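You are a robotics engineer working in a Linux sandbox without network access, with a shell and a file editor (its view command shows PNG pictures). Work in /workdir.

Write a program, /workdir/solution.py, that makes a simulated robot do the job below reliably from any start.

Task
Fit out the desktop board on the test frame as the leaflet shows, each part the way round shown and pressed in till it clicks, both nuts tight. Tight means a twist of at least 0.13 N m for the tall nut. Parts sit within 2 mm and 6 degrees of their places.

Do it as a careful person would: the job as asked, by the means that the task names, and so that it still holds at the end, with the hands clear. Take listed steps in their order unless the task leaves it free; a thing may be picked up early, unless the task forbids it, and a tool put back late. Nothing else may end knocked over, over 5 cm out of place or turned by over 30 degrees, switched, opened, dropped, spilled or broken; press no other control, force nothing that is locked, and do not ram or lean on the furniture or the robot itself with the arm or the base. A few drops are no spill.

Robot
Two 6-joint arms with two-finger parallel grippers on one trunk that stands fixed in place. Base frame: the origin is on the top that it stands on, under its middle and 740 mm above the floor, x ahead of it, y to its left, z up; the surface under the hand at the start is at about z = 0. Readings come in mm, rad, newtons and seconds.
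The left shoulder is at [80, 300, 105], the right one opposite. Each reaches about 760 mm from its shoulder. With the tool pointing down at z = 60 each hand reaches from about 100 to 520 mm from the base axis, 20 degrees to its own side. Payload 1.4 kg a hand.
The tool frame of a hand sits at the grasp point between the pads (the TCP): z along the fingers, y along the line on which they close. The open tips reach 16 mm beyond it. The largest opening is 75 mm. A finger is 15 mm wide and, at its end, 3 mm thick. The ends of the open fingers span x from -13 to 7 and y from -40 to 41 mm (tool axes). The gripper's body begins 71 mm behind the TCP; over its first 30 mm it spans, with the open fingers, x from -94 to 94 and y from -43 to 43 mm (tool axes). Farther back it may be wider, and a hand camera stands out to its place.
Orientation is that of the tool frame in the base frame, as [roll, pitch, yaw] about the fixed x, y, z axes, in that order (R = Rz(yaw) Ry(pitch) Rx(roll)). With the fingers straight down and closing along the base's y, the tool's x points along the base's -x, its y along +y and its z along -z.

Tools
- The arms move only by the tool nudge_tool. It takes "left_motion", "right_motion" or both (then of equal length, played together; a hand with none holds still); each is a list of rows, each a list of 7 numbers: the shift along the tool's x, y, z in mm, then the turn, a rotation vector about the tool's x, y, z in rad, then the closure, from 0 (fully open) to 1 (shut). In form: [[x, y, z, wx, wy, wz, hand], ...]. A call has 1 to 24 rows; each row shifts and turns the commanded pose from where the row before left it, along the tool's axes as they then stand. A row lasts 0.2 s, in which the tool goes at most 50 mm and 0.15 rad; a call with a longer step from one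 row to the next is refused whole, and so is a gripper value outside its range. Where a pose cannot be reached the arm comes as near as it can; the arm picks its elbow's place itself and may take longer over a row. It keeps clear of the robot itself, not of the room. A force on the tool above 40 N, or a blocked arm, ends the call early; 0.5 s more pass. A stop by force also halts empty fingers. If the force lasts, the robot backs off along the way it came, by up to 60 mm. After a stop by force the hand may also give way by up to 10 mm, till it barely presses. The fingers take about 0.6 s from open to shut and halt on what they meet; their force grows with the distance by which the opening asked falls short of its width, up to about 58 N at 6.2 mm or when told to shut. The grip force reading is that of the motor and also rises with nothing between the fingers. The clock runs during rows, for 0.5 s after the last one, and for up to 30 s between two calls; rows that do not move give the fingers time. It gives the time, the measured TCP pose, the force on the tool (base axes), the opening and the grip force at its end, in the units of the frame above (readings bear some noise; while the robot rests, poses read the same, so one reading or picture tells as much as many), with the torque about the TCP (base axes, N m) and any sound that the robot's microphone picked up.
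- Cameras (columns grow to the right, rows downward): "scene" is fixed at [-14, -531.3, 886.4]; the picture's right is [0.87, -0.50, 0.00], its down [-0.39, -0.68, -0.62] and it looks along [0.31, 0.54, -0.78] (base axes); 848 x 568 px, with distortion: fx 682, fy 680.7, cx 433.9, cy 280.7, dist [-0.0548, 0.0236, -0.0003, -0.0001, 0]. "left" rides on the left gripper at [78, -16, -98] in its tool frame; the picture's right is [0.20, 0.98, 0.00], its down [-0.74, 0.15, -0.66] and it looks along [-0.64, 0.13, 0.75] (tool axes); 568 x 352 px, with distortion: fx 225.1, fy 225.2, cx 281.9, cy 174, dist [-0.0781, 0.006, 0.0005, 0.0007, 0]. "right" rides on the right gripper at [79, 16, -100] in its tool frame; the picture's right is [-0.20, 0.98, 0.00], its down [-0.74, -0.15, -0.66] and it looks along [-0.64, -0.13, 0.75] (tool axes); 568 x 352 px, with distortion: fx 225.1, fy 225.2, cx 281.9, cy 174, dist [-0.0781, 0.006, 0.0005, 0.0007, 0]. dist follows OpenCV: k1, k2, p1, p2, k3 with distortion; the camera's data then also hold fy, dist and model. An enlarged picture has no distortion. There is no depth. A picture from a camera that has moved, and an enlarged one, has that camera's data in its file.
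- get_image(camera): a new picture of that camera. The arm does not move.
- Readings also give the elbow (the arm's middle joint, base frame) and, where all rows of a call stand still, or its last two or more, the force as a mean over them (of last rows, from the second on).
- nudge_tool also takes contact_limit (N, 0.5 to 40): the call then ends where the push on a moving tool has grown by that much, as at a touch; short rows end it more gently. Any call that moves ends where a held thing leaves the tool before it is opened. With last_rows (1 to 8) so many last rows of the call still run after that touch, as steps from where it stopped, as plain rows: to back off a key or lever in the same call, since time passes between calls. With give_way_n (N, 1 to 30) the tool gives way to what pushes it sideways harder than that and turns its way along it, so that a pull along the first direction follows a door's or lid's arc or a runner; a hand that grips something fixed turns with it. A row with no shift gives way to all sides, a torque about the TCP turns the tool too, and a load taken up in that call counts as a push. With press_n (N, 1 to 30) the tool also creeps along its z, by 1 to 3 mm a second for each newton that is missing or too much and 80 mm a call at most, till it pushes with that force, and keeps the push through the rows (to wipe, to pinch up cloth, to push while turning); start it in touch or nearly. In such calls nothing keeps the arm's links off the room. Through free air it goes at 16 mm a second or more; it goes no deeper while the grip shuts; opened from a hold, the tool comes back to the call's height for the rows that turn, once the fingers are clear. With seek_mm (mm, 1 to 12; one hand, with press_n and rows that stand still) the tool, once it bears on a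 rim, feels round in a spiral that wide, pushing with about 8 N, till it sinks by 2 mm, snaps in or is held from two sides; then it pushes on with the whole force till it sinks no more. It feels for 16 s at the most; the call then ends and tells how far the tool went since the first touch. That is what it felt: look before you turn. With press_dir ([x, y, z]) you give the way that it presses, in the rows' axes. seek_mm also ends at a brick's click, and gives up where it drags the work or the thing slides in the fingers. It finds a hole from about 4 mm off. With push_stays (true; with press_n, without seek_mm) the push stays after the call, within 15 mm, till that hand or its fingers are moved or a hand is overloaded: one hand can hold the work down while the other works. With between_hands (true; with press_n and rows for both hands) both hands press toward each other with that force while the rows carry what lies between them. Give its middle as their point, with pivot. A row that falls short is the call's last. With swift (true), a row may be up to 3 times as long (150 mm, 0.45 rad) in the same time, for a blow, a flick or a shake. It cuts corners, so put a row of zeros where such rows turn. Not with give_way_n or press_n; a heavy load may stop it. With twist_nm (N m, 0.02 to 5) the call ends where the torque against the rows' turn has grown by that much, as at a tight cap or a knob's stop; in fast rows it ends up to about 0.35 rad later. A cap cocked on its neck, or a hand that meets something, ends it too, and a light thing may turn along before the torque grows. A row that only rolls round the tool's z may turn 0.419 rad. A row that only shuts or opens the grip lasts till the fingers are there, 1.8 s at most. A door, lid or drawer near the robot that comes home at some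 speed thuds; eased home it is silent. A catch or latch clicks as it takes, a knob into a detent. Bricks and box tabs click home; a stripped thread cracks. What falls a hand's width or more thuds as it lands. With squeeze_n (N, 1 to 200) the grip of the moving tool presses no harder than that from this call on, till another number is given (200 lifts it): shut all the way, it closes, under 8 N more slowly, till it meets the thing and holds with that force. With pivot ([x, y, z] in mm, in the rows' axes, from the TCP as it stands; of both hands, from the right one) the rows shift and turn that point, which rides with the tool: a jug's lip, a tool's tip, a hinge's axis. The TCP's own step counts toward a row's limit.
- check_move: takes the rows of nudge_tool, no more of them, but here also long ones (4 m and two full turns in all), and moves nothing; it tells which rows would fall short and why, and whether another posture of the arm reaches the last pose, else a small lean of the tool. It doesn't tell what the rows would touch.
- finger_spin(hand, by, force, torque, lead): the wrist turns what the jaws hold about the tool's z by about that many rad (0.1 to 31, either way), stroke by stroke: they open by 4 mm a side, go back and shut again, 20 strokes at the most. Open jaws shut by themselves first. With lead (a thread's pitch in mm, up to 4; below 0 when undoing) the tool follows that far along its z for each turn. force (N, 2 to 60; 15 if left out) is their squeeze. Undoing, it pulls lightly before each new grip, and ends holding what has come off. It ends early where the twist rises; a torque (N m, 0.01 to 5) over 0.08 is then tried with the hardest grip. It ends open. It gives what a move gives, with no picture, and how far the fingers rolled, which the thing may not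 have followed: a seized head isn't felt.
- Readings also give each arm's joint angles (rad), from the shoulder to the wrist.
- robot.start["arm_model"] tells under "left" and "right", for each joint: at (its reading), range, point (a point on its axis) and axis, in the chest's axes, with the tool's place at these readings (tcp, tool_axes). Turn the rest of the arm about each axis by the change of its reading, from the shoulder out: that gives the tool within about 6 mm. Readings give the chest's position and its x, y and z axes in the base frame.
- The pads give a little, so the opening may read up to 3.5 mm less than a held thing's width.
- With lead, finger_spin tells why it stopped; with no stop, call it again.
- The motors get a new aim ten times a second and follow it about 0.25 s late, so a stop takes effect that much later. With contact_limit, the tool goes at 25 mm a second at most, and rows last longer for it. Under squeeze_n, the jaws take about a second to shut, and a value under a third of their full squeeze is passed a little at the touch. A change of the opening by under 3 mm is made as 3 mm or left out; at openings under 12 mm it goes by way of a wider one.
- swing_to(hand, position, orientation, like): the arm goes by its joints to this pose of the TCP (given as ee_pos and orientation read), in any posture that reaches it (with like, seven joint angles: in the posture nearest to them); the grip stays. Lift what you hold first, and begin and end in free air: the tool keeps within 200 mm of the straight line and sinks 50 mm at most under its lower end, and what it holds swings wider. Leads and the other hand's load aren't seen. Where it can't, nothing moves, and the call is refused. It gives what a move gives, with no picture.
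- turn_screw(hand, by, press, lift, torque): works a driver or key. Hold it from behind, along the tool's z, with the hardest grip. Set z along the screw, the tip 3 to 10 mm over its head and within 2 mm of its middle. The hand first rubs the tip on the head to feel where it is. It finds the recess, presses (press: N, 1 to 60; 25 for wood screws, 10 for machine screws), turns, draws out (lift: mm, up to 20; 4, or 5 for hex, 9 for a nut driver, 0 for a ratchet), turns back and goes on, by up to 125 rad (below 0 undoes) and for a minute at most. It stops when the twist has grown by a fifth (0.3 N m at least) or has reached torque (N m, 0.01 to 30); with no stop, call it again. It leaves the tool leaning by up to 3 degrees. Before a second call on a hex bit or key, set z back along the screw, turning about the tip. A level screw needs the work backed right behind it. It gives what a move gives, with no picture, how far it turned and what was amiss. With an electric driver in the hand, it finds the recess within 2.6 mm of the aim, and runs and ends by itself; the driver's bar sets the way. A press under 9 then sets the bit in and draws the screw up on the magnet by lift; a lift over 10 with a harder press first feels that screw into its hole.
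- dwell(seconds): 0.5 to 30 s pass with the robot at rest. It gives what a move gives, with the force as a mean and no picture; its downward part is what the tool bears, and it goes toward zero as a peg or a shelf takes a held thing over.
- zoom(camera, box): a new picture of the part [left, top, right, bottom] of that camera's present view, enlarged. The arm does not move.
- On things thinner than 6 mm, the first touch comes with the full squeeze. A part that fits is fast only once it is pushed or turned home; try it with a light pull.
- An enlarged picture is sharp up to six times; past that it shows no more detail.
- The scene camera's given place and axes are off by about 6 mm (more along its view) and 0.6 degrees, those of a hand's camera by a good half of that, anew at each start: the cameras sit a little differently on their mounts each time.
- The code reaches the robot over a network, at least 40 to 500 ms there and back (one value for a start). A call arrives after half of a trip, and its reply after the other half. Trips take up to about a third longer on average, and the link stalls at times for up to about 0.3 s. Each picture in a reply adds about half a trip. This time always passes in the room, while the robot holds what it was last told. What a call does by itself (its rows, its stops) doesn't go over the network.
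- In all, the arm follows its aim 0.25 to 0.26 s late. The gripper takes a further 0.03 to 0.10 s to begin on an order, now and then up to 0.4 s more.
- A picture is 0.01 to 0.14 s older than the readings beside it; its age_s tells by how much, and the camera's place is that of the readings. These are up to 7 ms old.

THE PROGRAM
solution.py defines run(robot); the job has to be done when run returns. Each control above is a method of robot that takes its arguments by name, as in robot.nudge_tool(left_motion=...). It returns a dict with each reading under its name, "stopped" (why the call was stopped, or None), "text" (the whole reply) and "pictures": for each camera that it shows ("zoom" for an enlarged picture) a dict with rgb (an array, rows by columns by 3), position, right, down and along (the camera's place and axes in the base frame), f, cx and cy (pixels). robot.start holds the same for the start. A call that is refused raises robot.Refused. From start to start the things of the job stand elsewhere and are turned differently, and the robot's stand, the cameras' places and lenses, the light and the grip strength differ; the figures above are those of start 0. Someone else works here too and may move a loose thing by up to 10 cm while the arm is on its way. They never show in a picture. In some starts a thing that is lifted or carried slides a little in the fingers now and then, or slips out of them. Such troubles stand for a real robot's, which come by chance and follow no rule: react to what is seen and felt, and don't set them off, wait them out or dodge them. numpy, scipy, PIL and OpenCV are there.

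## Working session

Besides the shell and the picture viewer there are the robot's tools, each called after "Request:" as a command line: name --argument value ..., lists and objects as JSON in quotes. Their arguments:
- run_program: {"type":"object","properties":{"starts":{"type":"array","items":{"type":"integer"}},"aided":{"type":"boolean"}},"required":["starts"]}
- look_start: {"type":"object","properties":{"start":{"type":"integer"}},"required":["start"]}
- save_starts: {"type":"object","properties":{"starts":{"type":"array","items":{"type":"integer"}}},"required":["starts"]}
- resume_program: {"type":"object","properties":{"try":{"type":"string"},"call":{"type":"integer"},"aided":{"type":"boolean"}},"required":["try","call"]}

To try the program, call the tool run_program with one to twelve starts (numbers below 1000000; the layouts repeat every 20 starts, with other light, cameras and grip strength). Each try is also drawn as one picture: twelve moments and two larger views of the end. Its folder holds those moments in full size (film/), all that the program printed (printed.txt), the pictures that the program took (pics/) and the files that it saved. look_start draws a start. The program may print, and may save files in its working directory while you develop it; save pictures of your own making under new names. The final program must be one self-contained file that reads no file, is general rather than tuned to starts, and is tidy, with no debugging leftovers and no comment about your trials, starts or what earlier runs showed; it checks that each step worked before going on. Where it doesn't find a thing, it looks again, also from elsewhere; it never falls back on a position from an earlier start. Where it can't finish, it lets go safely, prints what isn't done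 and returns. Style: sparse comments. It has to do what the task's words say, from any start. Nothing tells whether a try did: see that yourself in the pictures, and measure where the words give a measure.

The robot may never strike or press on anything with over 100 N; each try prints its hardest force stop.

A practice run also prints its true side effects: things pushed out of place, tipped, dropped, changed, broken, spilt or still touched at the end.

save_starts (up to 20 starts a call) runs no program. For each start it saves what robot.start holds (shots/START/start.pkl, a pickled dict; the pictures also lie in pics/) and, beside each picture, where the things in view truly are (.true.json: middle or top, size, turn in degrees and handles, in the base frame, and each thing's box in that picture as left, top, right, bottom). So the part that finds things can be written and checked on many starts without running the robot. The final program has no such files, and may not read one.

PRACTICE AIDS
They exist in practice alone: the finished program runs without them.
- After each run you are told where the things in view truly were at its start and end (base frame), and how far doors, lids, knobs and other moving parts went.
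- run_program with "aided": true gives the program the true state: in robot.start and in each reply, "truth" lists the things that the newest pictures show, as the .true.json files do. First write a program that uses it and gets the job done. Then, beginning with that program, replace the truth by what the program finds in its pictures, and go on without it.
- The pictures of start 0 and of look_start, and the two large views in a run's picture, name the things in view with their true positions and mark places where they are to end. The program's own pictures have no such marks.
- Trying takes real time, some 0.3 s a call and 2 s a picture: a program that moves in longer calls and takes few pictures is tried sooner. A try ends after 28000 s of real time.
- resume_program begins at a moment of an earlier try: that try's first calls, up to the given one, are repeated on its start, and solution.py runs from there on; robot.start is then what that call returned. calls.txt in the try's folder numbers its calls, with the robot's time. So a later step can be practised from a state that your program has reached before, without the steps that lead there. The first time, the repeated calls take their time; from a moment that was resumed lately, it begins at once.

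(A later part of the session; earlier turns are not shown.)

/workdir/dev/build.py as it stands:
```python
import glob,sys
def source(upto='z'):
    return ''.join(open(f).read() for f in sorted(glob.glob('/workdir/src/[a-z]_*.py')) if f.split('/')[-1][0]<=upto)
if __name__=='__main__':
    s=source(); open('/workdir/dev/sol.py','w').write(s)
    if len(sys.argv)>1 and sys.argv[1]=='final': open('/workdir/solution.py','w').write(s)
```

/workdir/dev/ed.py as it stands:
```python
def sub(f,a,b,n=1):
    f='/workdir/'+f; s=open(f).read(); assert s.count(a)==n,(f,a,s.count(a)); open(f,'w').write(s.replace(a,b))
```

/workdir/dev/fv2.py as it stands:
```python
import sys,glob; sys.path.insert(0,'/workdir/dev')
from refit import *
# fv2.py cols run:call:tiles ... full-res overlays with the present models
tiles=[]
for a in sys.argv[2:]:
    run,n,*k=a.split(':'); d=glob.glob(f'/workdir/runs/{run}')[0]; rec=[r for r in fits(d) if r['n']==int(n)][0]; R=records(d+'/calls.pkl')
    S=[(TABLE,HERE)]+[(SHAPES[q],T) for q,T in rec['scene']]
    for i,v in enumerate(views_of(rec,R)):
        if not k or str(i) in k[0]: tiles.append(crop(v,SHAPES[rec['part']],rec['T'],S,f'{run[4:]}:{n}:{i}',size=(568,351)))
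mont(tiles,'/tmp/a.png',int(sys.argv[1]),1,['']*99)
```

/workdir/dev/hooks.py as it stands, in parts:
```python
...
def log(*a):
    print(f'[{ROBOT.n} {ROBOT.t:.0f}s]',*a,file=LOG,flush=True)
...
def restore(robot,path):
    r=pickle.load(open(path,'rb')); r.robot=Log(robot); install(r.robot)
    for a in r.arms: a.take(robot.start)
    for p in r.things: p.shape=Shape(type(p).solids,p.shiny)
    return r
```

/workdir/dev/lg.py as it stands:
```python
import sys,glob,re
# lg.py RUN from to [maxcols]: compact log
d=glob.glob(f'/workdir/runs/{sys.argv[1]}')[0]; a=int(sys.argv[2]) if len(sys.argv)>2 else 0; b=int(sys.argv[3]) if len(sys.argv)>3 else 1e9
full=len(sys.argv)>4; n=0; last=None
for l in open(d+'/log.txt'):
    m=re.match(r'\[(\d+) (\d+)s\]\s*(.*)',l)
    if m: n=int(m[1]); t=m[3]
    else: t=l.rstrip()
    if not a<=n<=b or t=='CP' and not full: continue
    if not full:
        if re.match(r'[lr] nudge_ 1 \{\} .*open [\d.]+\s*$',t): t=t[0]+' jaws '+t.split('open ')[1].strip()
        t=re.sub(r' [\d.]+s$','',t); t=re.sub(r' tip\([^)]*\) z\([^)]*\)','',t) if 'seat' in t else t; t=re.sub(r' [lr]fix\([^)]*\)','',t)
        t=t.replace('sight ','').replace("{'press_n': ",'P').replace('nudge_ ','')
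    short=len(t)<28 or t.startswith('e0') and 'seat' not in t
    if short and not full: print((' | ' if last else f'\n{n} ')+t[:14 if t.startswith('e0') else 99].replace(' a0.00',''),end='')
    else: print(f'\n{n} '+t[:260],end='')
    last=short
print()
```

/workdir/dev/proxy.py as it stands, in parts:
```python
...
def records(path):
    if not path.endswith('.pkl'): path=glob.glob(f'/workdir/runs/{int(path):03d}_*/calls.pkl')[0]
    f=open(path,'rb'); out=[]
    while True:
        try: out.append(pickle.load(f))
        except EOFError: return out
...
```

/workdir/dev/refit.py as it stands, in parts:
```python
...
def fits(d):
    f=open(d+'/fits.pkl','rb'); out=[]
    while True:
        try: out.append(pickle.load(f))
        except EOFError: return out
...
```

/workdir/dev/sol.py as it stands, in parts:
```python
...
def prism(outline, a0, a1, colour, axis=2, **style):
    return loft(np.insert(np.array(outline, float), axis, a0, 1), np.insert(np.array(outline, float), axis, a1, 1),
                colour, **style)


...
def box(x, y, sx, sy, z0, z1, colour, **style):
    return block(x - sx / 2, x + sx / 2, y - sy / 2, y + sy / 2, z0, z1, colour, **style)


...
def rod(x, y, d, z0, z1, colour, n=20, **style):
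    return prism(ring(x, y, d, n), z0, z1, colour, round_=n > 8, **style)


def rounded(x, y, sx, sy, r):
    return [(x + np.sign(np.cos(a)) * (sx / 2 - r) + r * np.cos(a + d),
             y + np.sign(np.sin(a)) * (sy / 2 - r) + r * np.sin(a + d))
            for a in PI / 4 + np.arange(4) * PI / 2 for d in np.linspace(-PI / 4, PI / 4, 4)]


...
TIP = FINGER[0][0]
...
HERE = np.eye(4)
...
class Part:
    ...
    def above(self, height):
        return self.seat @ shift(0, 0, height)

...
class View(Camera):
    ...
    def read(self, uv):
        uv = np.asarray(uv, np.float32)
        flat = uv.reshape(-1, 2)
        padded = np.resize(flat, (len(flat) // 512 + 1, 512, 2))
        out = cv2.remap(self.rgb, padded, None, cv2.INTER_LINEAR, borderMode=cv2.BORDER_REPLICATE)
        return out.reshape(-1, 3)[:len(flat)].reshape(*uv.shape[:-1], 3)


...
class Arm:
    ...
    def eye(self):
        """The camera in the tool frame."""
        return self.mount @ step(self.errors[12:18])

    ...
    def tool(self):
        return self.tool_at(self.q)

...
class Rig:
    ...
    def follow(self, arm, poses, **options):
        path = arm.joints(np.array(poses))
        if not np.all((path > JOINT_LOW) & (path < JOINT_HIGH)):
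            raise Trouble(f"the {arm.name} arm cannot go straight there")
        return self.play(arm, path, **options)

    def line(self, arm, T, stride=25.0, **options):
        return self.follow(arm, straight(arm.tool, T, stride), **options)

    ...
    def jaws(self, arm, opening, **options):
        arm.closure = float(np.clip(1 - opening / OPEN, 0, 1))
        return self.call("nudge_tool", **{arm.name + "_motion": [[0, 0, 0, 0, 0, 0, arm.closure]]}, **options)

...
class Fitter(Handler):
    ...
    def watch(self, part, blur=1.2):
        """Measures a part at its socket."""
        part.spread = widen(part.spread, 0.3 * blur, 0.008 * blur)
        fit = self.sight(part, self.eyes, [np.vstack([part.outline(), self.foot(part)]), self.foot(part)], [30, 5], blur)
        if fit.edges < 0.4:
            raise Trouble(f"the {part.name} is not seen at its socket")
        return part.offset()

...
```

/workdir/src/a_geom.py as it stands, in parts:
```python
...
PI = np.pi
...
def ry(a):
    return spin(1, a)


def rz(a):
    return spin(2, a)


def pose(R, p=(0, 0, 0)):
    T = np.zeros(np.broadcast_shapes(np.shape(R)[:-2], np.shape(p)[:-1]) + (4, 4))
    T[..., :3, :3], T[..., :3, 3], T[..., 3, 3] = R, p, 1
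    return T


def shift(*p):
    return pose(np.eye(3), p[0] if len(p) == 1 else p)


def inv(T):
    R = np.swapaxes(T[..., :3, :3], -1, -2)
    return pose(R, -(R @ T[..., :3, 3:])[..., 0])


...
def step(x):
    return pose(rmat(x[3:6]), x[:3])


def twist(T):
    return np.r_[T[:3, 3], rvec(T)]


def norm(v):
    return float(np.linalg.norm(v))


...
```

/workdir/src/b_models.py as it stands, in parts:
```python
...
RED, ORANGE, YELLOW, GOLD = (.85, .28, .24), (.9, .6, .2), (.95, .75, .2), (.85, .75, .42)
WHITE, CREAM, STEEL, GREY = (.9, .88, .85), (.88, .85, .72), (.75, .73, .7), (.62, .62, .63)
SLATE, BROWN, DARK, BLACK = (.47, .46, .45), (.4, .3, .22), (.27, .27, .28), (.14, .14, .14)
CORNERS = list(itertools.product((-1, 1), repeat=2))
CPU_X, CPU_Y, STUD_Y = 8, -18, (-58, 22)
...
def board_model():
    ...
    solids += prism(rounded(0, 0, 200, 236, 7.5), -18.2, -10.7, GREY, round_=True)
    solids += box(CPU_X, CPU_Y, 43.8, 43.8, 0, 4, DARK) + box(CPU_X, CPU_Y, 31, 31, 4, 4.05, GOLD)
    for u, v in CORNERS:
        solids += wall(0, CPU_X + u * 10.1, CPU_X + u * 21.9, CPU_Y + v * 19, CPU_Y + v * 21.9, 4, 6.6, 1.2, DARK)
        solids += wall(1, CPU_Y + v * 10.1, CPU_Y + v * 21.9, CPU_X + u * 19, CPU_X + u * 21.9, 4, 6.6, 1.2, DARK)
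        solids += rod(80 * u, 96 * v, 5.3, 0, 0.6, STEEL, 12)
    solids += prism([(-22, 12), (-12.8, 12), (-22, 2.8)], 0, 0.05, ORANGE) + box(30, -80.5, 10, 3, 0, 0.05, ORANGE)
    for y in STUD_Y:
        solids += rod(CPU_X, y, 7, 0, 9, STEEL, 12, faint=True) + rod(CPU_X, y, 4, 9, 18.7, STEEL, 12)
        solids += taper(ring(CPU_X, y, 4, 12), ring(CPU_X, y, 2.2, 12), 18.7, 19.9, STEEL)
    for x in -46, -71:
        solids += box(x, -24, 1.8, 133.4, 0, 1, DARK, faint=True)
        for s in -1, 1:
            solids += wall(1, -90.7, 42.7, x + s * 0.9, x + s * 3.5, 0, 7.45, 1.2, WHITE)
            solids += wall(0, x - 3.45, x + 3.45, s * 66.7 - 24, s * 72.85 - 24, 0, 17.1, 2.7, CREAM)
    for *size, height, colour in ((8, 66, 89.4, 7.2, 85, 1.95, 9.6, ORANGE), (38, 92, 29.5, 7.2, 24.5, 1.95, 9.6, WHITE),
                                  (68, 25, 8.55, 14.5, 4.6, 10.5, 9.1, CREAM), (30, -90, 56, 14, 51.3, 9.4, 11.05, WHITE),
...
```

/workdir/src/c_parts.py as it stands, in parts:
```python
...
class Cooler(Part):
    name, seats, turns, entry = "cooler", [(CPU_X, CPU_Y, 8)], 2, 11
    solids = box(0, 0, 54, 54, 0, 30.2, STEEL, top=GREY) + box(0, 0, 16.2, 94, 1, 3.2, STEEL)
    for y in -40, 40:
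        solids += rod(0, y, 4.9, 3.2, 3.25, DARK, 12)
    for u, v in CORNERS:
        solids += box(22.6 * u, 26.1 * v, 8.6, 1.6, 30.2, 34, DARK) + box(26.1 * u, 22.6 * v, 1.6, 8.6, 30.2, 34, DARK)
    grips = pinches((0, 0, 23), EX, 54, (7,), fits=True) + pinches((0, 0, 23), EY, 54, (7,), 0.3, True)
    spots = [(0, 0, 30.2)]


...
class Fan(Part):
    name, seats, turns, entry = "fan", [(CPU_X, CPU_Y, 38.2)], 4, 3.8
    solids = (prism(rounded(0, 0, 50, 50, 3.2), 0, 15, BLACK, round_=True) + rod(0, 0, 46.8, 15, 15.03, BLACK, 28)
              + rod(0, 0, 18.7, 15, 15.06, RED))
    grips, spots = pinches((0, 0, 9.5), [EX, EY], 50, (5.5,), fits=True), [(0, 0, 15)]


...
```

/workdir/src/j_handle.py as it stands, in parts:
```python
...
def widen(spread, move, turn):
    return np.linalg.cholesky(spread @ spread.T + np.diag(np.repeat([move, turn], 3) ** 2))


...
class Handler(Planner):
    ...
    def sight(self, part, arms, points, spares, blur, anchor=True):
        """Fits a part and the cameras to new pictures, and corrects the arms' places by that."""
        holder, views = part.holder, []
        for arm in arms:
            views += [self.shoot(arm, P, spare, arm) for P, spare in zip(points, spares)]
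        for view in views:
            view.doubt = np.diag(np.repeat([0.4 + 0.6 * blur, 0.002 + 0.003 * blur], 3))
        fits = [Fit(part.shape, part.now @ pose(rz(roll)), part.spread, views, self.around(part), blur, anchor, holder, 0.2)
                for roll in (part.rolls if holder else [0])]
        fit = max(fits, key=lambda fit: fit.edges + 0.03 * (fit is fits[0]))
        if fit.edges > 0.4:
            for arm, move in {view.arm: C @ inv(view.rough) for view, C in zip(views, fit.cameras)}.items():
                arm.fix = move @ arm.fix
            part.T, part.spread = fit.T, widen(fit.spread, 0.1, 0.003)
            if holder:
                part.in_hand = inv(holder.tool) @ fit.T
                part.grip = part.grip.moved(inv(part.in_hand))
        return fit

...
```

View /tmp/a.png

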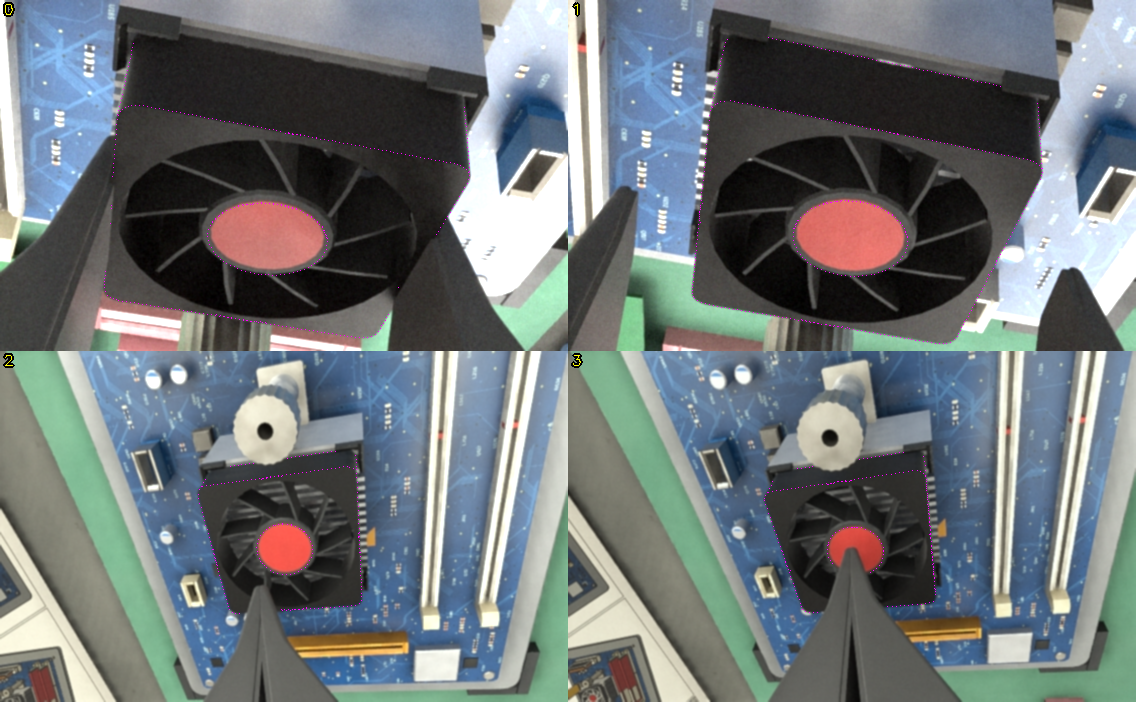

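```bash
cd /workdir && python3 - <<'E'
import sys; sys.path.insert(0,'dev')
from ed import sub
sub('src/c_parts.py','''    solids = box(0, 0, 54, 54, 0, 30.2, STEEL, top=GREY) + box(0, 0, 16.2, 94, 1, 3.2, STEEL)
    for y in -40, 40:
        solids += rod(0, y, 4.9, 3.2, 3.25, DARK, 12)
    for u, v in CORNERS:
        solids += box(22.6 * u, 26.1 * v, 8.6, 1.6, 30.2, 34, DARK) + box(26.1 * u, 22.6 * v, 1.6, 8.6, 30.2, 34, DARK)
''','''    solids = box(0, 0, 54, 54, 0, 30, STEEL, top=GREY) + box(0, 0, 16, 94, 0.15, 3.05, STEEL)
    for y in -40, 40:
        solids += rod(0, y, 5.1, 3.05, 3.1, DARK, 12)
    for u, v in CORNERS:
        solids += box(22.6 * u, 26.2 * v, 8.6, 1.5, 30, 34, DARK) + box(26.2 * u, 22.6 * v, 1.5, 8.6, 30, 34, DARK)
''')
sub('src/c_parts.py','spots = [(0, 0, 30.2)]','spots = [(0, 0, 30)]')
sub('src/c_parts.py','''    solids = (prism(rounded(0, 0, 50, 50, 3.2), 0, 15, BLACK, round_=True) + rod(0, 0, 46.8, 15, 15.03, BLACK, 28)
              + rod(0, 0, 18.7, 15, 15.06, RED))''','''    solids = (prism(rounded(0, 0, 50, 50, 3), 0, 15, BLACK, top=(.2, .2, .2), round_=True)
              + rod(0, 0, 46.8, 15, 15.03, BLACK, 28) + rod(0, 0, 19.1, 15, 15.06, RED))''')
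sub('src/b_models.py',"rod(CPU_X, y, 7, 0, 9, STEEL, 12, faint=True) + rod(CPU_X, y, 4, 9, 18.7, STEEL, 12)","rod(CPU_X, y, 7, 0, 7.5, STEEL, 12, faint=True) + rod(CPU_X, y, 4, 7.5, 18.7, STEEL, 12)")
E
python3 dev/build.py
```

```text
(no output)
```

Request:
resume_program --try "017_start0" --call 263

```text
start 0: the program crashed; ended at 729 s after 116 calls; force stops 0; side effects: none; picture: runs/019_start0/film.png
truly, at the start (base frame, mm): desktop processor middle [260.0, 175.0, 18.0], turned -90.0 degrees; finned cooler middle [437.0, 224.0, 25.0], turned -105.0 degrees; tall nut middle [234.0, 278.0, 15.0], turned 146.0 degrees; tall nut middle [206.0, 213.0, 14.0], turned 144.0 degrees; cooler fan middle [417.0, 329.0, 16.0], turned 103.0 degrees; red memory stick middle [370.0, 250.0, 24.0], turned -90.0 degrees; red memory stick middle [320.0, 250.0, 24.0], turned -90.0 degrees; graphics card middle [298.0, -214.0, 18.0], turned -90.0 degrees; red test card middle [413.0, -250.0, 36.0], turned -90.0 degrees; power module middle [439.0, -353.0, 14.0], turned -85.0 degrees; beeper middle [387.0, -282.0, 14.0], turned -78.0 degrees; yellow boot stick middle [285.0, -315.0, 32.0], turned -90.0 degrees; rumpled work t-shirt middle [592.0, -207.0, 44.0], its own corners (two of the hem, then the upper outer ends) [[498.0, -215.0, 3.0], [602.0, -189.0, 2.0], [511.0, -336.0, 12.0], [523.0, -148.0, 1.0]], the middle of its top edge [702.0, -239.0, 5.0], 12% lying open; desktop leaflet middle [625.0, 147.0, 133.0], turned -89.0 degrees; folded work t-shirt middle [394.0, -589.0, 29.0], turned -89.0 degrees; folded work t-shirt middle [411.0, -584.0, 9.0], turned -91.0 degrees
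truly, at the end (base frame, mm): desktop processor middle [363.0, -18.0, 36.0], turned -90.0 degrees; finned cooler middle [364.0, -19.0, 55.0], turned -90.0 degrees; tall nut middle [363.0, -58.0, 63.0], turned 15.0 degrees; tall nut middle [206.0, 213.0, 13.0], turned 149.0 degrees; cooler fan middle [417.0, 329.0, 16.0], turned 103.0 degrees; red memory stick middle [370.0, 250.0, 24.0], turned -90.0 degrees; red memory stick middle [320.0, 250.0, 24.0], turned -90.0 degrees; graphics card middle [298.0, -214.0, 18.0], turned -90.0 degrees; red test card middle [413.0, -250.0, 36.0], turned -90.0 degrees; power module middle [439.0, -353.0, 14.0], turned -87.0 degrees; beeper middle [387.0, -282.0, 14.0], turned -78.0 degrees; yellow boot stick middle [285.0, -315.0, 32.0], turned -90.0 degrees; test frame middle [355.0, 0.0, 29.0], turned -90.0 degrees; green work board middle [345.0, 0.0, 11.0], turned -90.0 degrees; rumpled work t-shirt middle [592.0, -207.0, 44.0], its own corners (two of the hem, then the upper outer ends) [[498.0, -215.0, 3.0], [602.0, -189.0, 2.0], [511.0, -336.0, 12.0], [523.0, -148.0, 1.0]], the middle of its top edge [702.0, -239.0, 5.0], 12% lying open; desktop leaflet middle [625.0, 147.0, 133.0], turned -89.0 degrees
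Traceback (most recent call last):
  File "/workdir/dev/exp5.py", line 22, in run
    r.watch(p,2); h2=p.offset()[1]; hh=(inv(p.seat)@p.T)[2,3]; log('HEIGHT',s,round(hh,2))
    ~~~~~~~^^^^^
  File "/workdir/dev/sol.py", line 1757, in watch
    raise Trouble(f"the {part.name} is not seen at its socket")
sol.Trouble: the nut is not seen at its socket
```

```bash
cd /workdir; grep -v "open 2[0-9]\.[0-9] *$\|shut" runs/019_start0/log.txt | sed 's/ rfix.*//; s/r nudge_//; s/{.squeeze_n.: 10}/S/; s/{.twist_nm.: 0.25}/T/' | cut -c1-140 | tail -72
```

```text
[14 478s]    turned tz -0.05 t7 0.097 q6 1.15 gf 8.6
[18 486s]   sight e0.85 a0.89 c0.57 seat(0.3 -0.2 4.4 0.0 0.1 -0.9)
[18 486s] HEIGHT 1 4.36
[20 490s]    1 S tip (8.5 -57.5 47.8) F (1 0 0) open 15.8  
[21 496s]    23 T tip (6.5 -56.4 47.5) F (6 4 3) open 15.8  
[21 496s]    turned tz -0.08 t7 0.210 q6 1.14 gf 14.1
[25 503s]   sight e0.86 a0.89 c0.58 seat(0.4 -0.3 4.2 0.1 0.1 -0.0)
[25 503s] HEIGHT 2 4.21
[27 507s]    1 S tip (9.9 -58.7 48.2) F (-1 -0 -0) open 15.8  
[28 513s]    23 T tip (7.6 -57.2 48.0) F (5 4 2) open 15.5  
[28 513s]    turned tz -0.06 t7 0.201 q6 1.14 gf 10.2
[32 520s]   sight e0.85 a0.89 c0.55 seat(0.4 -0.3 3.8 0.1 0.1 0.5)
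[32 520s] HEIGHT 3 3.78
[34 525s]    1 S tip (9.8 -58.6 47.3) F (1 2 2) open 15.2  
[35 530s]    23 T tip (6.8 -56.6 46.6) F (-1 -1 2) open 15.2  
[35 530s]    turned tz -0.02 t7 -0.091 q6 1.15 gf 11.6
[39 537s]   sight e0.86 a0.90 c0.55 seat(0.3 -0.2 3.3 0.0 0.1 0.9)
[39 537s] HEIGHT 4 3.31
[41 542s]    1 S tip (9.4 -58.8 48.1) F (2 3 1) open 15.5  
[42 548s]    23 T tip (6.0 -55.9 46.7) F (5 3 8) open 15.5  
[42 548s]    turned tz -0.08 t7 0.162 q6 1.15 gf 11.5
[46 555s]   sight e0.86 a0.89 c0.56 seat(0.2 -0.2 2.7 0.0 0.0 1.4)
[46 555s] HEIGHT 5 2.73
[48 560s]    1 S tip (9.8 -58.1 46.7) F (-1 -1 1) open 15.5  
[49 566s]    23 T tip (6.5 -56.8 45.9) F (-1 0 2) open 15.5  
[49 566s]    turned tz -0.05 t7 -0.049 q6 1.14 gf 11.6
[53 572s]   sight e0.86 a0.89 c0.55 seat(0.2 -0.2 2.4 0.0 0.1 1.7)
[53 572s] HEIGHT 6 2.42
[55 577s]    1 S tip (8.8 -57.8 46.7) F (-0 -0 -0) open 15.5  
[56 582s]    23 T tip (6.3 -55.9 46.1) F (5 3 6) open 15.5  
[56 582s]    turned tz -0.10 t7 0.142 q6 1.14 gf 11.1
[60 590s]   sight e0.86 a0.90 c0.54 seat(0.2 -0.2 2.1 0.1 0.1 2.5)
[60 590s] HEIGHT 7 2.06
[62 595s]    1 S tip (9.6 -58.1 45.8) F (1 0 0) open 15.5  
[63 600s]    23 T tip (5.8 -56.6 45.7) F (5 4 4) open 15.5  
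[63 600s]    turned tz -0.05 t7 0.233 q6 1.14 gf 11.8
[67 608s]   sight e0.87 a0.89 c0.55 seat(0.2 -0.2 1.7 0.1 0.0 2.8)
[67 608s] HEIGHT 8 1.68
[69 613s]    1 S tip (9.9 -58.4 45.6) F (0 1 1) open 15.5  
[70 618s]    23 T tip (5.5 -56.1 44.9) F (-5 -2 -1) open 15.5  
[70 618s]    turned tz -0.09 t7 -0.293 q6 1.14 gf 11.5
[74 626s]   sight e0.84 a0.90 c0.53 seat(0.2 -0.1 1.4 0.1 0.1 3.6)
[74 626s] HEIGHT 9 1.41
[76 630s]    1 S tip (8.7 -58.0 45.2) F (2 2 0) open 15.5  
[77 635s]    23 T tip (6.2 -56.8 44.2) F (5 4 4) open 15.5  
[77 635s]    turned tz -0.08 t7 0.183 q6 1.15 gf 12.0
[81 643s]   sight e0.83 a0.89 c0.55 seat(0.3 -0.2 1.2 0.1 0.1 4.2)
[81 643s] HEIGHT 10 1.23
[83 647s]    1 S tip (9.9 -58.2 44.9) F (2 2 -0) open 15.5  
[84 652s]    23 T tip (6.3 -56.2 44.6) F (4 3 2) open 15.5  
[84 652s]    turned tz -0.04 t7 0.149 q6 1.15 gf 11.5
[88 660s]   sight e0.84 a0.90 c0.55 seat(0.2 -0.2 0.7 0.1 0.1 4.6)
[88 660s] HEIGHT 11 0.75
[90 665s]    1 S tip (8.9 -57.6 45.6) F (1 1 1) open 15.5  
[91 670s]    23 T tip (6.5 -56.5 44.9) F (6 4 6) open 15.5  
[91 670s]    turned tz -0.10 t7 0.193 q6 1.14 gf 11.3
[95 678s]   sight e0.82 a0.89 c0.55 seat(0.2 -0.3 0.4 -0.1 -0.0 5.4)
[95 678s] HEIGHT 12 0.37
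[97 682s]    1 S tip (8.9 -58.0 45.1) F (1 1 0) open 15.5  
[98 689s]    23 T tip (7.0 -57.3 43.3) F (0 1 -0) open 15.8  
[98 689s]    turned tz -0.03 t7 0.012 q6 1.14 gf 8.6
[102 696s]   sight e0.84 a0.87 c0.54 seat(0.4 -0.3 0.2 -0.0 -0.1 5.5)
[102 696s] HEIGHT 13 0.23
[104 700s]    1 S tip (9.6 -58.4 43.3) F (-0 0 1) open 16.2  
[105 707s]    23 T tip (7.1 -56.7 44.1) F (5 4 3) open 16.2  
[105 707s]    turned tz -0.13 t7 0.136 q6 1.14 gf 12.7
[109 714s]   sight e0.84 a0.82 c0.53 seat(0.2 -0.4 0.3 -0.3 -0.2 5.5)
[109 714s] HEIGHT 14 0.29
[111 719s]    1 S tip (13.5 -60.4 45.2) F (1 0 0) open 16.2  
[112 724s]    23 T tip (1.7 -73.0 52.0) F (1 0 1) open 0.0 stopped in row 10 (right hand): the held thing left the tool; the commanded 
[112 724s]    turned tz 0.04 t7 0.002 q6 -0.65 gf 30.6
[116 728s]   sight e0.37 a0.56 c0.55 seat(0.7 -0.9 -0.0 -0.0 -0.4 5.3)
```

```bash
cd /workdir && python3 dev/lg.py 019_start0 95 120 full | cut -c1-260; python3 - <<'E'
import sys; sys.path.insert(0,'/workdir/dev')
from proxy import *
R=records('/workdir/runs/019_start0/calls.pkl')
for i in list(range(91,113)):
    n,a,r=R[i]
    if n=='nudge_tool': print(i,len(a['right_motion']),r['right_ee_pos'],r['right_orientation'],r['right_joint angles'],r['right_ft_torque'],r.get('heard'),r['stopped'])
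E
```

```text
95 sight e0.82 a0.89 c0.55 seat(0.2 -0.3 0.4 -0.1 -0.0 5.4) rfix(-0.1 0.7 -0.9) 0.3s
95 HEIGHT 12 0.37
97 r nudge_ 1 {'squeeze_n': 10} tip (8.9 -58.0 45.1) F (1 1 0) open 15.5  
97 shut tz -0.01 t7 -0.093 q6 -1.86 gf 9.9
98 r nudge_ 23 {'twist_nm': 0.25} tip (7.0 -57.3 43.3) F (0 1 -0) open 15.8  
98 turned tz -0.03 t7 0.012 q6 1.14 gf 8.6
99 r nudge_ 1 {} tip (6.7 -57.4 43.1) F (2 2 1) open 28.1  
102 sight e0.84 a0.87 c0.54 seat(0.4 -0.3 0.2 -0.0 -0.1 5.5) rfix(-0.7 1.8 -1.1) 0.3s
102 HEIGHT 13 0.23
104 r nudge_ 1 {'squeeze_n': 10} tip (9.6 -58.4 43.3) F (-0 0 1) open 16.2  
104 shut tz -0.01 t7 0.163 q6 -1.86 gf 11.7
105 r nudge_ 23 {'twist_nm': 0.25} tip (7.1 -56.7 44.1) F (5 4 3) open 16.2  
105 turned tz -0.13 t7 0.136 q6 1.14 gf 12.7
106 r nudge_ 1 {} tip (6.6 -56.3 44.0) F (-0 -0 0) open 28.1  
109 sight e0.84 a0.82 c0.53 seat(0.2 -0.4 0.3 -0.3 -0.2 5.5) rfix(-1.2 3.5 -1.2) 0.4s
109 HEIGHT 14 0.29
111 r nudge_ 1 {'squeeze_n': 10} tip (13.5 -60.4 45.2) F (1 0 0) open 16.2  
111 shut tz 0.00 t7 -0.169 q6 -1.87 gf 11.7
112 r nudge_ 23 {'twist_nm': 0.25} tip (1.7 -73.0 52.0) F (1 0 1) open 0.0 stopped in row 10 (right hand): the held thing left the tool; the commanded 
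112 turned tz 0.04 t7 0.002 q6 -0.65 gf 30.6
113 r nudge_ 1 {} tip (2.7 -72.3 51.0) F (3 3 1) open 28.1  
116 sight e0.37 a0.56 c0.55 seat(0.7 -0.9 -0.0 -0.0 -0.4 5.3) rfix(-1.3 3.5 -1.2) 0.3s
91 23 [361.5, -54.7, 91.6] [3.119, 0.01, 2.578] [0.579, 0.501, 0.0, 1.328, 1.288, 1.571, 1.145] [-0.19, 0.0, 0.1] None None
92 1 [361.2, -54.3, 91.8] [3.115, 0.007, 2.576] [0.579, 0.499, 0.0, 1.33, 1.286, 1.567, 1.145] [-0.01, -0.01, -0.03] None None
93 24 [363.7, -57.8, 88.9] [-3.133, -0.01, -0.513] [0.785, 0.389, 0.0, 1.504, 1.237, 1.58, -1.843] [-0.02, -0.01, -0.07] None None
96 2 [363.4, -55.2, 91.8] [-3.119, -0.014, -0.492] [0.791, 0.379, 0.0, 1.508, 1.23, 1.578, -1.859] [-0.04, -0.03, -0.01] None None
97 1 [363.2, -54.4, 93.1] [-3.116, -0.01, -0.489] [0.791, 0.377, 0.0, 1.506, 1.232, 1.574, -1.862] [0.04, 0.11, 0.01] None None
98 23 [362.0, -54.8, 90.2] [3.119, 0.006, 2.583] [0.576, 0.506, 0.0, 1.326, 1.286, 1.566, 1.136] [0.05, -0.06, 0.03] None None
99 1 [361.7, -54.9, 90.0] [3.121, 0.004, 2.583] [0.578, 0.506, 0.0, 1.328, 1.286, 1.566, 1.136] [-0.04, -0.01, 0.05] None None
100 24 [364.0, -55.5, 91.0] [-3.119, -0.009, -0.513] [0.787, 0.382, 0.0, 1.506, 1.229, 1.573, -1.841] [-0.03, -0.01, -0.04] None None
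103 1 [365.1, -55.3, 91.6] [-3.117, -0.01, -0.499] [0.785, 0.382, 0.0, 1.501, 1.23, 1.574, -1.857] [-0.01, 0.01, -0.04] None None
104 1 [364.5, -55.7, 91.4] [-3.116, -0.012, -0.497] [0.785, 0.377, 0.0, 1.51, 1.225, 1.574, -1.859] [-0.01, -0.14, 0.01] None None
105 23 [362.7, -55.1, 91.1] [3.12, 0.007, 2.58] [0.576, 0.506, 0.0, 1.321, 1.292, 1.567, 1.138] [0.03, 0.05, 0.13] None None
106 1 [362.2, -54.7, 91.0] [3.121, 0.005, 2.583] [0.578, 0.508, 0.0, 1.321, 1.292, 1.566, 1.136] [-0.01, 0.02, -0.03] None None
107 24 [366.6, -56.9, 91.7] [-3.123, -0.011, -0.518] [0.78, 0.391, 0.0, 1.491, 1.239, 1.576, -1.843] [0.03, -0.01, -0.07] None None
110 2 [370.0, -57.9, 92.8] [-3.115, -0.005, -0.506] [0.768, 0.389, 0.0, 1.487, 1.239, 1.567, -1.866] [0.03, -0.03, -0.04] None None
111 1 [368.8, -58.1, 93.1] [-3.117, -0.005, -0.501] [0.771, 0.387, 0.0, 1.489, 1.241, 1.569, -1.869] [-0.05, 0.06, 0.0] None None
112 23 [357.8, -70.1, 98.7] [3.124, -0.031, -1.766] [0.731, 0.59, 0.0, 1.168, 1.419, 1.576, -0.644] [-0.04, 0.02, -0.04] None stopped in row 10 (right hand): the held thing left the tool; the commanded pose is now the measured one
```

```bash
cd /workdir && python3 dev/fv2.py 2 019_start0:95 019_start0:109 019_start0:116 && echo ok
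```

```text
ok
```

View /tmp/a.png

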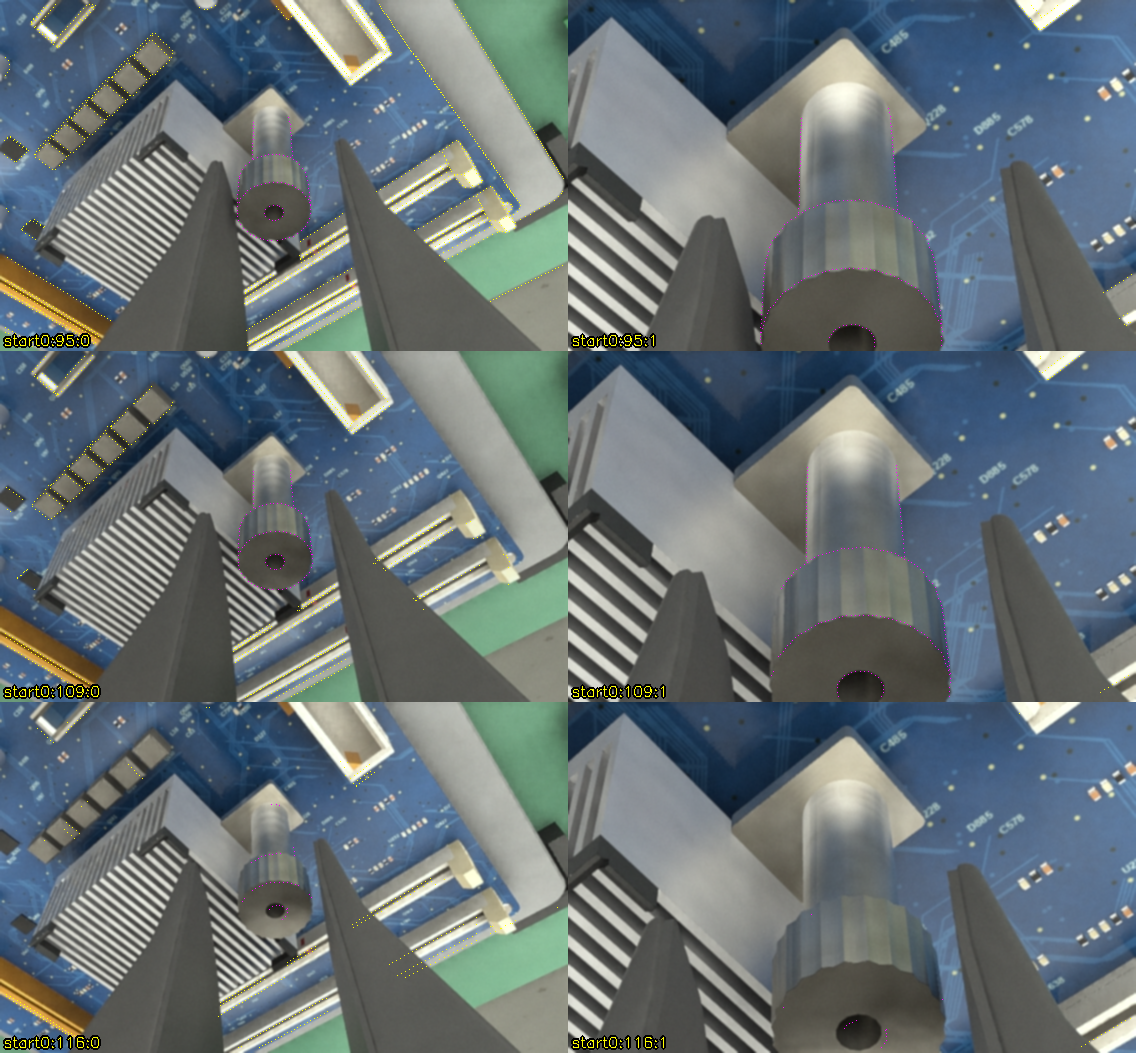

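```bash
cd /workdir && python3 - <<'E'
import sys; sys.path.insert(0,'dev')
from refit import *
for r in fits('/workdir/runs/019_start0')[::2]:
    R=r['views'][0]['C'][:3,:3]; print(r['n'],'%.0e'%abs(R@R.T-np.eye(3)).max(),end=' | ')
from ed import sub
sub('src/a_geom.py','''def norm(v):''','''def rigid(T):
    """A pose freed of rounding errors."""
    return step(twist(T))


def norm(v):''')
sub('src/j_handle.py',"arm.fix = move @ arm.fix","arm.fix = rigid(move @ arm.fix)")
sub('src/j_handle.py',"part.T, part.spread = fit.T, widen(fit.spread, 0.1, 0.003)","part.T, part.spread = rigid(fit.T), widen(fit.spread, 0.1, 0.003)")
sub('src/j_handle.py',"part.in_hand = inv(holder.tool) @ fit.T","part.in_hand = inv(holder.tool) @ part.T")
E
cat > dev/exp6.py <<'E'
import sys,os; sys.path.insert(0,'/workdir/dev')
from hooks import *
import hooks
def tq(r,arm,rep):
    tau=np.array(rep[arm.name+'_ft_torque']); R=arm.reading[:3,:3]; t=R.T@tau
    return f'tz {t[2]:.2f} q6 {arm.q[5]:.3f} gf {rep[arm.name+"_gripper_force"]} {rep.get("heard") or ""} {(rep["stopped"] or "")[:90]}'
def run(robot):
    r=restore(robot,'/workdir/runs/017_start0/cp/0263.pkl'); p=r.things[2]; arm=p.holder
    r.eyes=[arm]; p.T=p.seat; arm.load=p.holder=None; arm.closure=1-28/75; arm.fix=HERE
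    def at(yaw,h=0): return p.above(h+32)@pose(rz(-yaw)@ry(PI))@shift(1,0,-TIP)
    def yaw(): return -np.arctan2(-arm.tool[1,0],-arm.tool[0,0])
    r.follow(arm,[at(y) for y in np.arange(.5,-2,-.14)])
    for k in range(2): r.watch(p,2); r.line(arm,at(-1.9),2)
    for sq in 10,20,200:
        rep=r.jaws(arm,0,squeeze_n=sq); log('T shut',sq,tq(r,arm,rep))
        for lim in (.1,.15,.2,.3,.45,.7)[:2 if sq==10 else 4 if sq==20 else 6]:
            y=yaw(); rep=r.follow(arm,[at(y+.02*k) for k in range(1,13)],twist_nm=lim); log('T',lim,tq(r,arm,rep))
        r.jaws(arm,28); r.watch(p,2); r.line(arm,at(yaw()),2)
E
python3 dev/build.py; sed -i 's/exp5/exp6/' solution.py
```

```text
5 7e-13 | 18 1e-11 | 32 3e-10 | 46 8e-09 | 60 2e-07 | 74 5e-06 | 88 1e-04 | 102 3e-03 | 116 8e-02 | 
```

```bash
cd /workdir && sed -n '362,374p' runs/019_start0/calls.txt
```

```text
362 689.8 s nudge_tool
363 695.5 s nudge_tool
364 695.8 s zoom
365 696.3 s zoom
366 697.8 s nudge_tool
367 700.2 s nudge_tool
368 707.2 s nudge_tool
369 708.9 s nudge_tool
370 714.5 s nudge_tool
371 714.8 s zoom
372 715.3 s zoom
373 717.1 s nudge_tool
374 719.4 s nudge_tool
```

Request:
resume_program --try "019_start0" --call 362

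```text
start 0: the program ran to its end; ended at 762 s after 34 calls; force stops 0; side effects: dt cooler is still touched; picture: runs/020_start0/film.png
truly, at the start (base frame, mm): desktop processor middle [260.0, 175.0, 18.0], turned -90.0 degrees; finned cooler middle [437.0, 224.0, 25.0], turned -105.0 degrees; tall nut middle [234.0, 278.0, 15.0], turned 146.0 degrees; tall nut middle [206.0, 213.0, 14.0], turned 144.0 degrees; cooler fan middle [417.0, 329.0, 16.0], turned 103.0 degrees; red memory stick middle [370.0, 250.0, 24.0], turned -90.0 degrees; red memory stick middle [320.0, 250.0, 24.0], turned -90.0 degrees; graphics card middle [298.0, -214.0, 18.0], turned -90.0 degrees; red test card middle [413.0, -250.0, 36.0], turned -90.0 degrees; power module middle [439.0, -353.0, 14.0], turned -85.0 degrees; beeper middle [387.0, -282.0, 14.0], turned -78.0 degrees; yellow boot stick middle [285.0, -315.0, 32.0], turned -90.0 degrees; rumpled work t-shirt middle [592.0, -207.0, 44.0], its own corners (two of the hem, then the upper outer ends) [[498.0, -215.0, 3.0], [602.0, -189.0, 2.0], [511.0, -336.0, 12.0], [523.0, -148.0, 1.0]], the middle of its top edge [702.0, -239.0, 5.0], 12% lying open; desktop leaflet middle [625.0, 147.0, 133.0], turned -89.0 degrees; folded work t-shirt middle [394.0, -589.0, 29.0], turned -89.0 degrees; folded work t-shirt middle [411.0, -584.0, 9.0], turned -91.0 degrees
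truly, at the end (base frame, mm): desktop processor middle [363.0, -18.0, 36.0], turned -90.0 degrees; finned cooler middle [364.0, -19.0, 55.0], turned -90.0 degrees; tall nut middle [363.0, -58.0, 63.0], turned -45.0 degrees; tall nut middle [206.0, 213.0, 13.0], turned 149.0 degrees; cooler fan middle [417.0, 329.0, 16.0], turned 103.0 degrees; red memory stick middle [370.0, 250.0, 24.0], turned -90.0 degrees; red memory stick middle [320.0, 250.0, 24.0], turned -90.0 degrees; graphics card middle [298.0, -214.0, 18.0], turned -90.0 degrees; red test card middle [413.0, -250.0, 36.0], turned -90.0 degrees; power module middle [438.0, -353.0, 14.0], turned -86.0 degrees; beeper middle [387.0, -282.0, 14.0], turned -78.0 degrees; yellow boot stick middle [285.0, -315.0, 32.0], turned -90.0 degrees; test frame middle [355.0, 0.0, 29.0], turned -90.0 degrees; green work board middle [345.0, 0.0, 11.0], turned -90.0 degrees; rumpled work t-shirt middle [592.0, -207.0, 44.0], its own corners (two of the hem, then the upper outer ends) [[498.0, -215.0, 3.0], [602.0, -189.0, 2.0], [511.0, -336.0, 12.0], [523.0, -148.0, 1.0]], the middle of its top edge [702.0, -239.0, 5.0], 12% lying open; desktop leaflet middle [625.0, 147.0, 133.0], turned -89.0 degrees
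```

```bash
cd /workdir && grep "\] T\|sight" runs/020_start0/log.txt | cut -c1-170
```

```text
[3 694s]   sight e0.87 a0.83 c0.56 seat(-0.0 -0.3 0.0 -0.0 -0.0 0.1) rfix(0.9 -0.4 -0.6) 0.3s
[6 697s]   sight e0.87 a0.85 c0.55 seat(0.0 -0.2 0.0 0.1 0.0 -0.3) rfix(1.2 -0.2 -0.7) 0.3s
[8 702s] T shut 10 tz 0.04 q6 -1.124 gf 12.3  
[9 706s] T 0.1 tz -0.01 q6 -0.908 gf 8.8  
[10 711s] T 0.15 tz -0.08 q6 -0.693 gf 8.8  
[13 712s]   sight e0.84 a0.82 c0.50 seat(-0.2 -0.4 0.3 0.1 0.0 0.3) rfix(0.1 0.6 -0.1) 0.4s
[15 717s] T shut 20 tz -0.05 q6 -0.685 gf 15.4  
[16 718s] T 0.1 tz -0.01 q6 -0.666 gf 16.0  stopped in row 3 (right hand): the torque grew by the amount asked; the commanded pose is 
[17 723s] T 0.15 tz -0.12 q6 -0.468 gf 16.3  
[18 728s] T 0.2 tz -0.09 q6 -0.248 gf 17.6  
[19 731s] T 0.3 tz -0.11 q6 -0.030 gf 19.0  
[22 733s]   sight e0.84 a0.87 c0.48 seat(-0.6 -0.4 0.0 -0.1 0.2 0.1) rfix(0.1 0.6 -0.5) 0.3s
[24 736s] T shut 200 tz -0.02 q6 -0.017 gf 58.1  
[25 738s] T 0.1 tz 0.05 q6 -0.005 gf 58.4  stopped in row 3 (right hand): the torque grew by the amount asked; the commanded pose is 
[26 741s] T 0.15 tz 0.04 q6 0.071 gf 58.5  stopped in row 7 (right hand): the torque grew by the amount asked; the commanded pose is 
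[27 747s] T 0.2 tz -0.15 q6 0.266 gf 58.0  
[28 752s] T 0.3 tz -0.21 q6 0.475 gf 57.5  
[29 755s] T 0.45 tz -0.20 q6 0.704 gf 57.0  
[30 758s] T 0.7 tz -0.10 q6 0.932 gf 58.2  
[33 760s]   sight e0.85 a0.86 c0.44 seat(-0.3 0.2 -0.1 0.1 -0.3 -0.3) rfix(0.0 -0.5 -0.8) 0.3s
```

```bash
cd /workdir && python3 - <<'E'
s=open('dev/exp6.py').read(); a=s.index("    r.follow(arm,[at(y) for y in np.arange(.5")
s=s[:a]+'''    for stroke in range(3):
        r.follow(arm,[at(y,1) for y in np.arange(yaw(),-2.3,-.14)])
        for k in range(2): r.watch(p,2); r.line(arm,at(-2.3,1),2)
        rep=r.jaws(arm,0,squeeze_n=200); out=['shut '+tq(r,arm,rep)]; y=yaw()
        for n in range(11):
            rep=r.follow(arm,[at(y+.25*n+.05*k,1) for k in range(1,6)]); out.append(tq(r,arm,rep))
            if rep.get('heard') or rep['stopped']: break
        log('T',' | '.join(o.replace('tz ','').replace(' q6 ','@').split(' gf')[0] for o in out),rep.get('heard'),rep['stopped'])
        r.jaws(arm,28)
        if rep.get('heard'): break
'''
open('dev/exp6.py','w').write(s)
E
tail -1 runs/020_start0/calls.txt
```

```text
396 762.3 s nudge_tool
```

Request:
resume_program --try "020_start0" --call 396

```text
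start 0: the program ran to its end; ended at 861 s after 60 calls; force stops 0; side effects: none; picture: runs/021_start0/film.png
truly, at the start (base frame, mm): desktop processor middle [260.0, 175.0, 18.0], turned -90.0 degrees; finned cooler middle [437.0, 224.0, 25.0], turned -105.0 degrees; tall nut middle [234.0, 278.0, 15.0], turned 146.0 degrees; tall nut middle [206.0, 213.0, 14.0], turned 144.0 degrees; cooler fan middle [417.0, 329.0, 16.0], turned 103.0 degrees; red memory stick middle [370.0, 250.0, 24.0], turned -90.0 degrees; red memory stick middle [320.0, 250.0, 24.0], turned -90.0 degrees; graphics card middle [298.0, -214.0, 18.0], turned -90.0 degrees; red test card middle [413.0, -250.0, 36.0], turned -90.0 degrees; power module middle [439.0, -353.0, 14.0], turned -85.0 degrees; beeper middle [387.0, -282.0, 14.0], turned -78.0 degrees; yellow boot stick middle [285.0, -315.0, 32.0], turned -90.0 degrees; rumpled work t-shirt middle [592.0, -207.0, 44.0], its own corners (two of the hem, then the upper outer ends) [[498.0, -215.0, 3.0], [602.0, -189.0, 2.0], [511.0, -336.0, 12.0], [523.0, -148.0, 1.0]], the middle of its top edge [702.0, -239.0, 5.0], 12% lying open; desktop leaflet middle [625.0, 147.0, 133.0], turned -89.0 degrees; folded work t-shirt middle [394.0, -589.0, 29.0], turned -89.0 degrees; folded work t-shirt middle [411.0, -584.0, 9.0], turned -91.0 degrees
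truly, at the end (base frame, mm): finned cooler middle [363.0, -19.0, 55.0], turned -90.0 degrees; tall nut middle [362.0, -58.0, 63.0], turned -125.0 degrees; tall nut middle [205.0, 213.0, 13.0], turned 150.0 degrees; cooler fan middle [417.0, 329.0, 16.0], turned 103.0 degrees; red memory stick middle [370.0, 250.0, 24.0], turned -90.0 degrees; red memory stick middle [320.0, 250.0, 24.0], turned -90.0 degrees; graphics card middle [298.0, -213.0, 17.0], turned -90.0 degrees; red test card middle [413.0, -250.0, 36.0], turned -90.0 degrees; power module middle [438.0, -353.0, 14.0], turned -87.0 degrees; beeper middle [386.0, -282.0, 14.0], turned -78.0 degrees; yellow boot stick middle [285.0, -315.0, 32.0], turned -90.0 degrees; test frame middle [355.0, 0.0, 29.0], turned -90.0 degrees; green work board middle [345.0, 0.0, 11.0], turned -90.0 degrees; rumpled work t-shirt middle [592.0, -207.0, 44.0], its own corners (two of the hem, then the upper outer ends) [[498.0, -215.0, 3.0], [602.0, -189.0, 2.0], [511.0, -336.0, 12.0], [523.0, -148.0, 1.0]], the middle of its top edge [702.0, -239.0, 5.0], 12% lying open; desktop leaflet middle [625.0, 147.0, 133.0], turned -89.0 degrees
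```

```bash
cd /workdir && grep "\] T\|sight" runs/021_start0/log.txt | cut -c1-270
```

```text
[3 767s]   sight e0.83 a0.81 c0.55 seat(0.3 -0.3 -0.1 0.1 -0.1 -0.0) rfix(1.1 0.0 -0.5) 0.4s
[6 770s]   sight e0.83 a0.82 c0.53 seat(0.3 -0.3 -0.0 0.2 0.1 0.1) rfix(1.4 -0.2 -0.6) 0.3s
[19 794s] T shut 0.09@-1.510 | -0.07@-1.285 | -0.31@-1.053 | -0.41@-0.810 | -0.38@-0.561 | -0.26@-0.324 | -0.05@-0.083 | -0.34@0.080 | -0.42@0.334 | -0.32@0.583 | -0.06@0.818 | -0.39@1.002 None None
[23 800s]   sight e0.85 a0.81 c0.54 seat(0.3 -0.4 0.0 0.3 0.0 0.6) rfix(1.0 0.6 -0.9) 0.3s
[26 803s]   sight e0.84 a0.83 c0.53 seat(0.3 -0.3 0.0 0.4 0.0 0.5) rfix(1.4 0.3 -0.5) 0.4s
[39 827s] T shut 0.10@-1.508 | -0.03@-1.274 | -0.47@-1.073 | -0.35@-0.784 | -0.21@-0.545 | -0.21@-0.333 | -0.49@-0.134 | -0.32@0.128 | -0.02@0.371 | -0.41@0.538 | -0.45@0.800 | -0.21@1.061 None None
[43 833s]   sight e0.84 a0.78 c0.52 seat(0.2 -0.4 0.0 0.3 0.1 0.7) rfix(1.6 0.5 0.4) 0.3s
[46 836s]   sight e0.83 a0.82 c0.53 seat(0.4 -0.4 0.2 0.4 0.1 0.9) rfix(1.1 0.9 -0.4) 0.3s
[59 860s] T shut -0.06@-1.509 | -0.42@-1.312 | -0.20@-1.004 | -0.23@-0.799 | -0.50@-0.594 | -0.33@-0.316 | -0.06@-0.091 | -0.47@0.069 | -0.35@0.347 | -0.11@0.593 | -0.26@0.784 | -0.46@1.010 None None
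```

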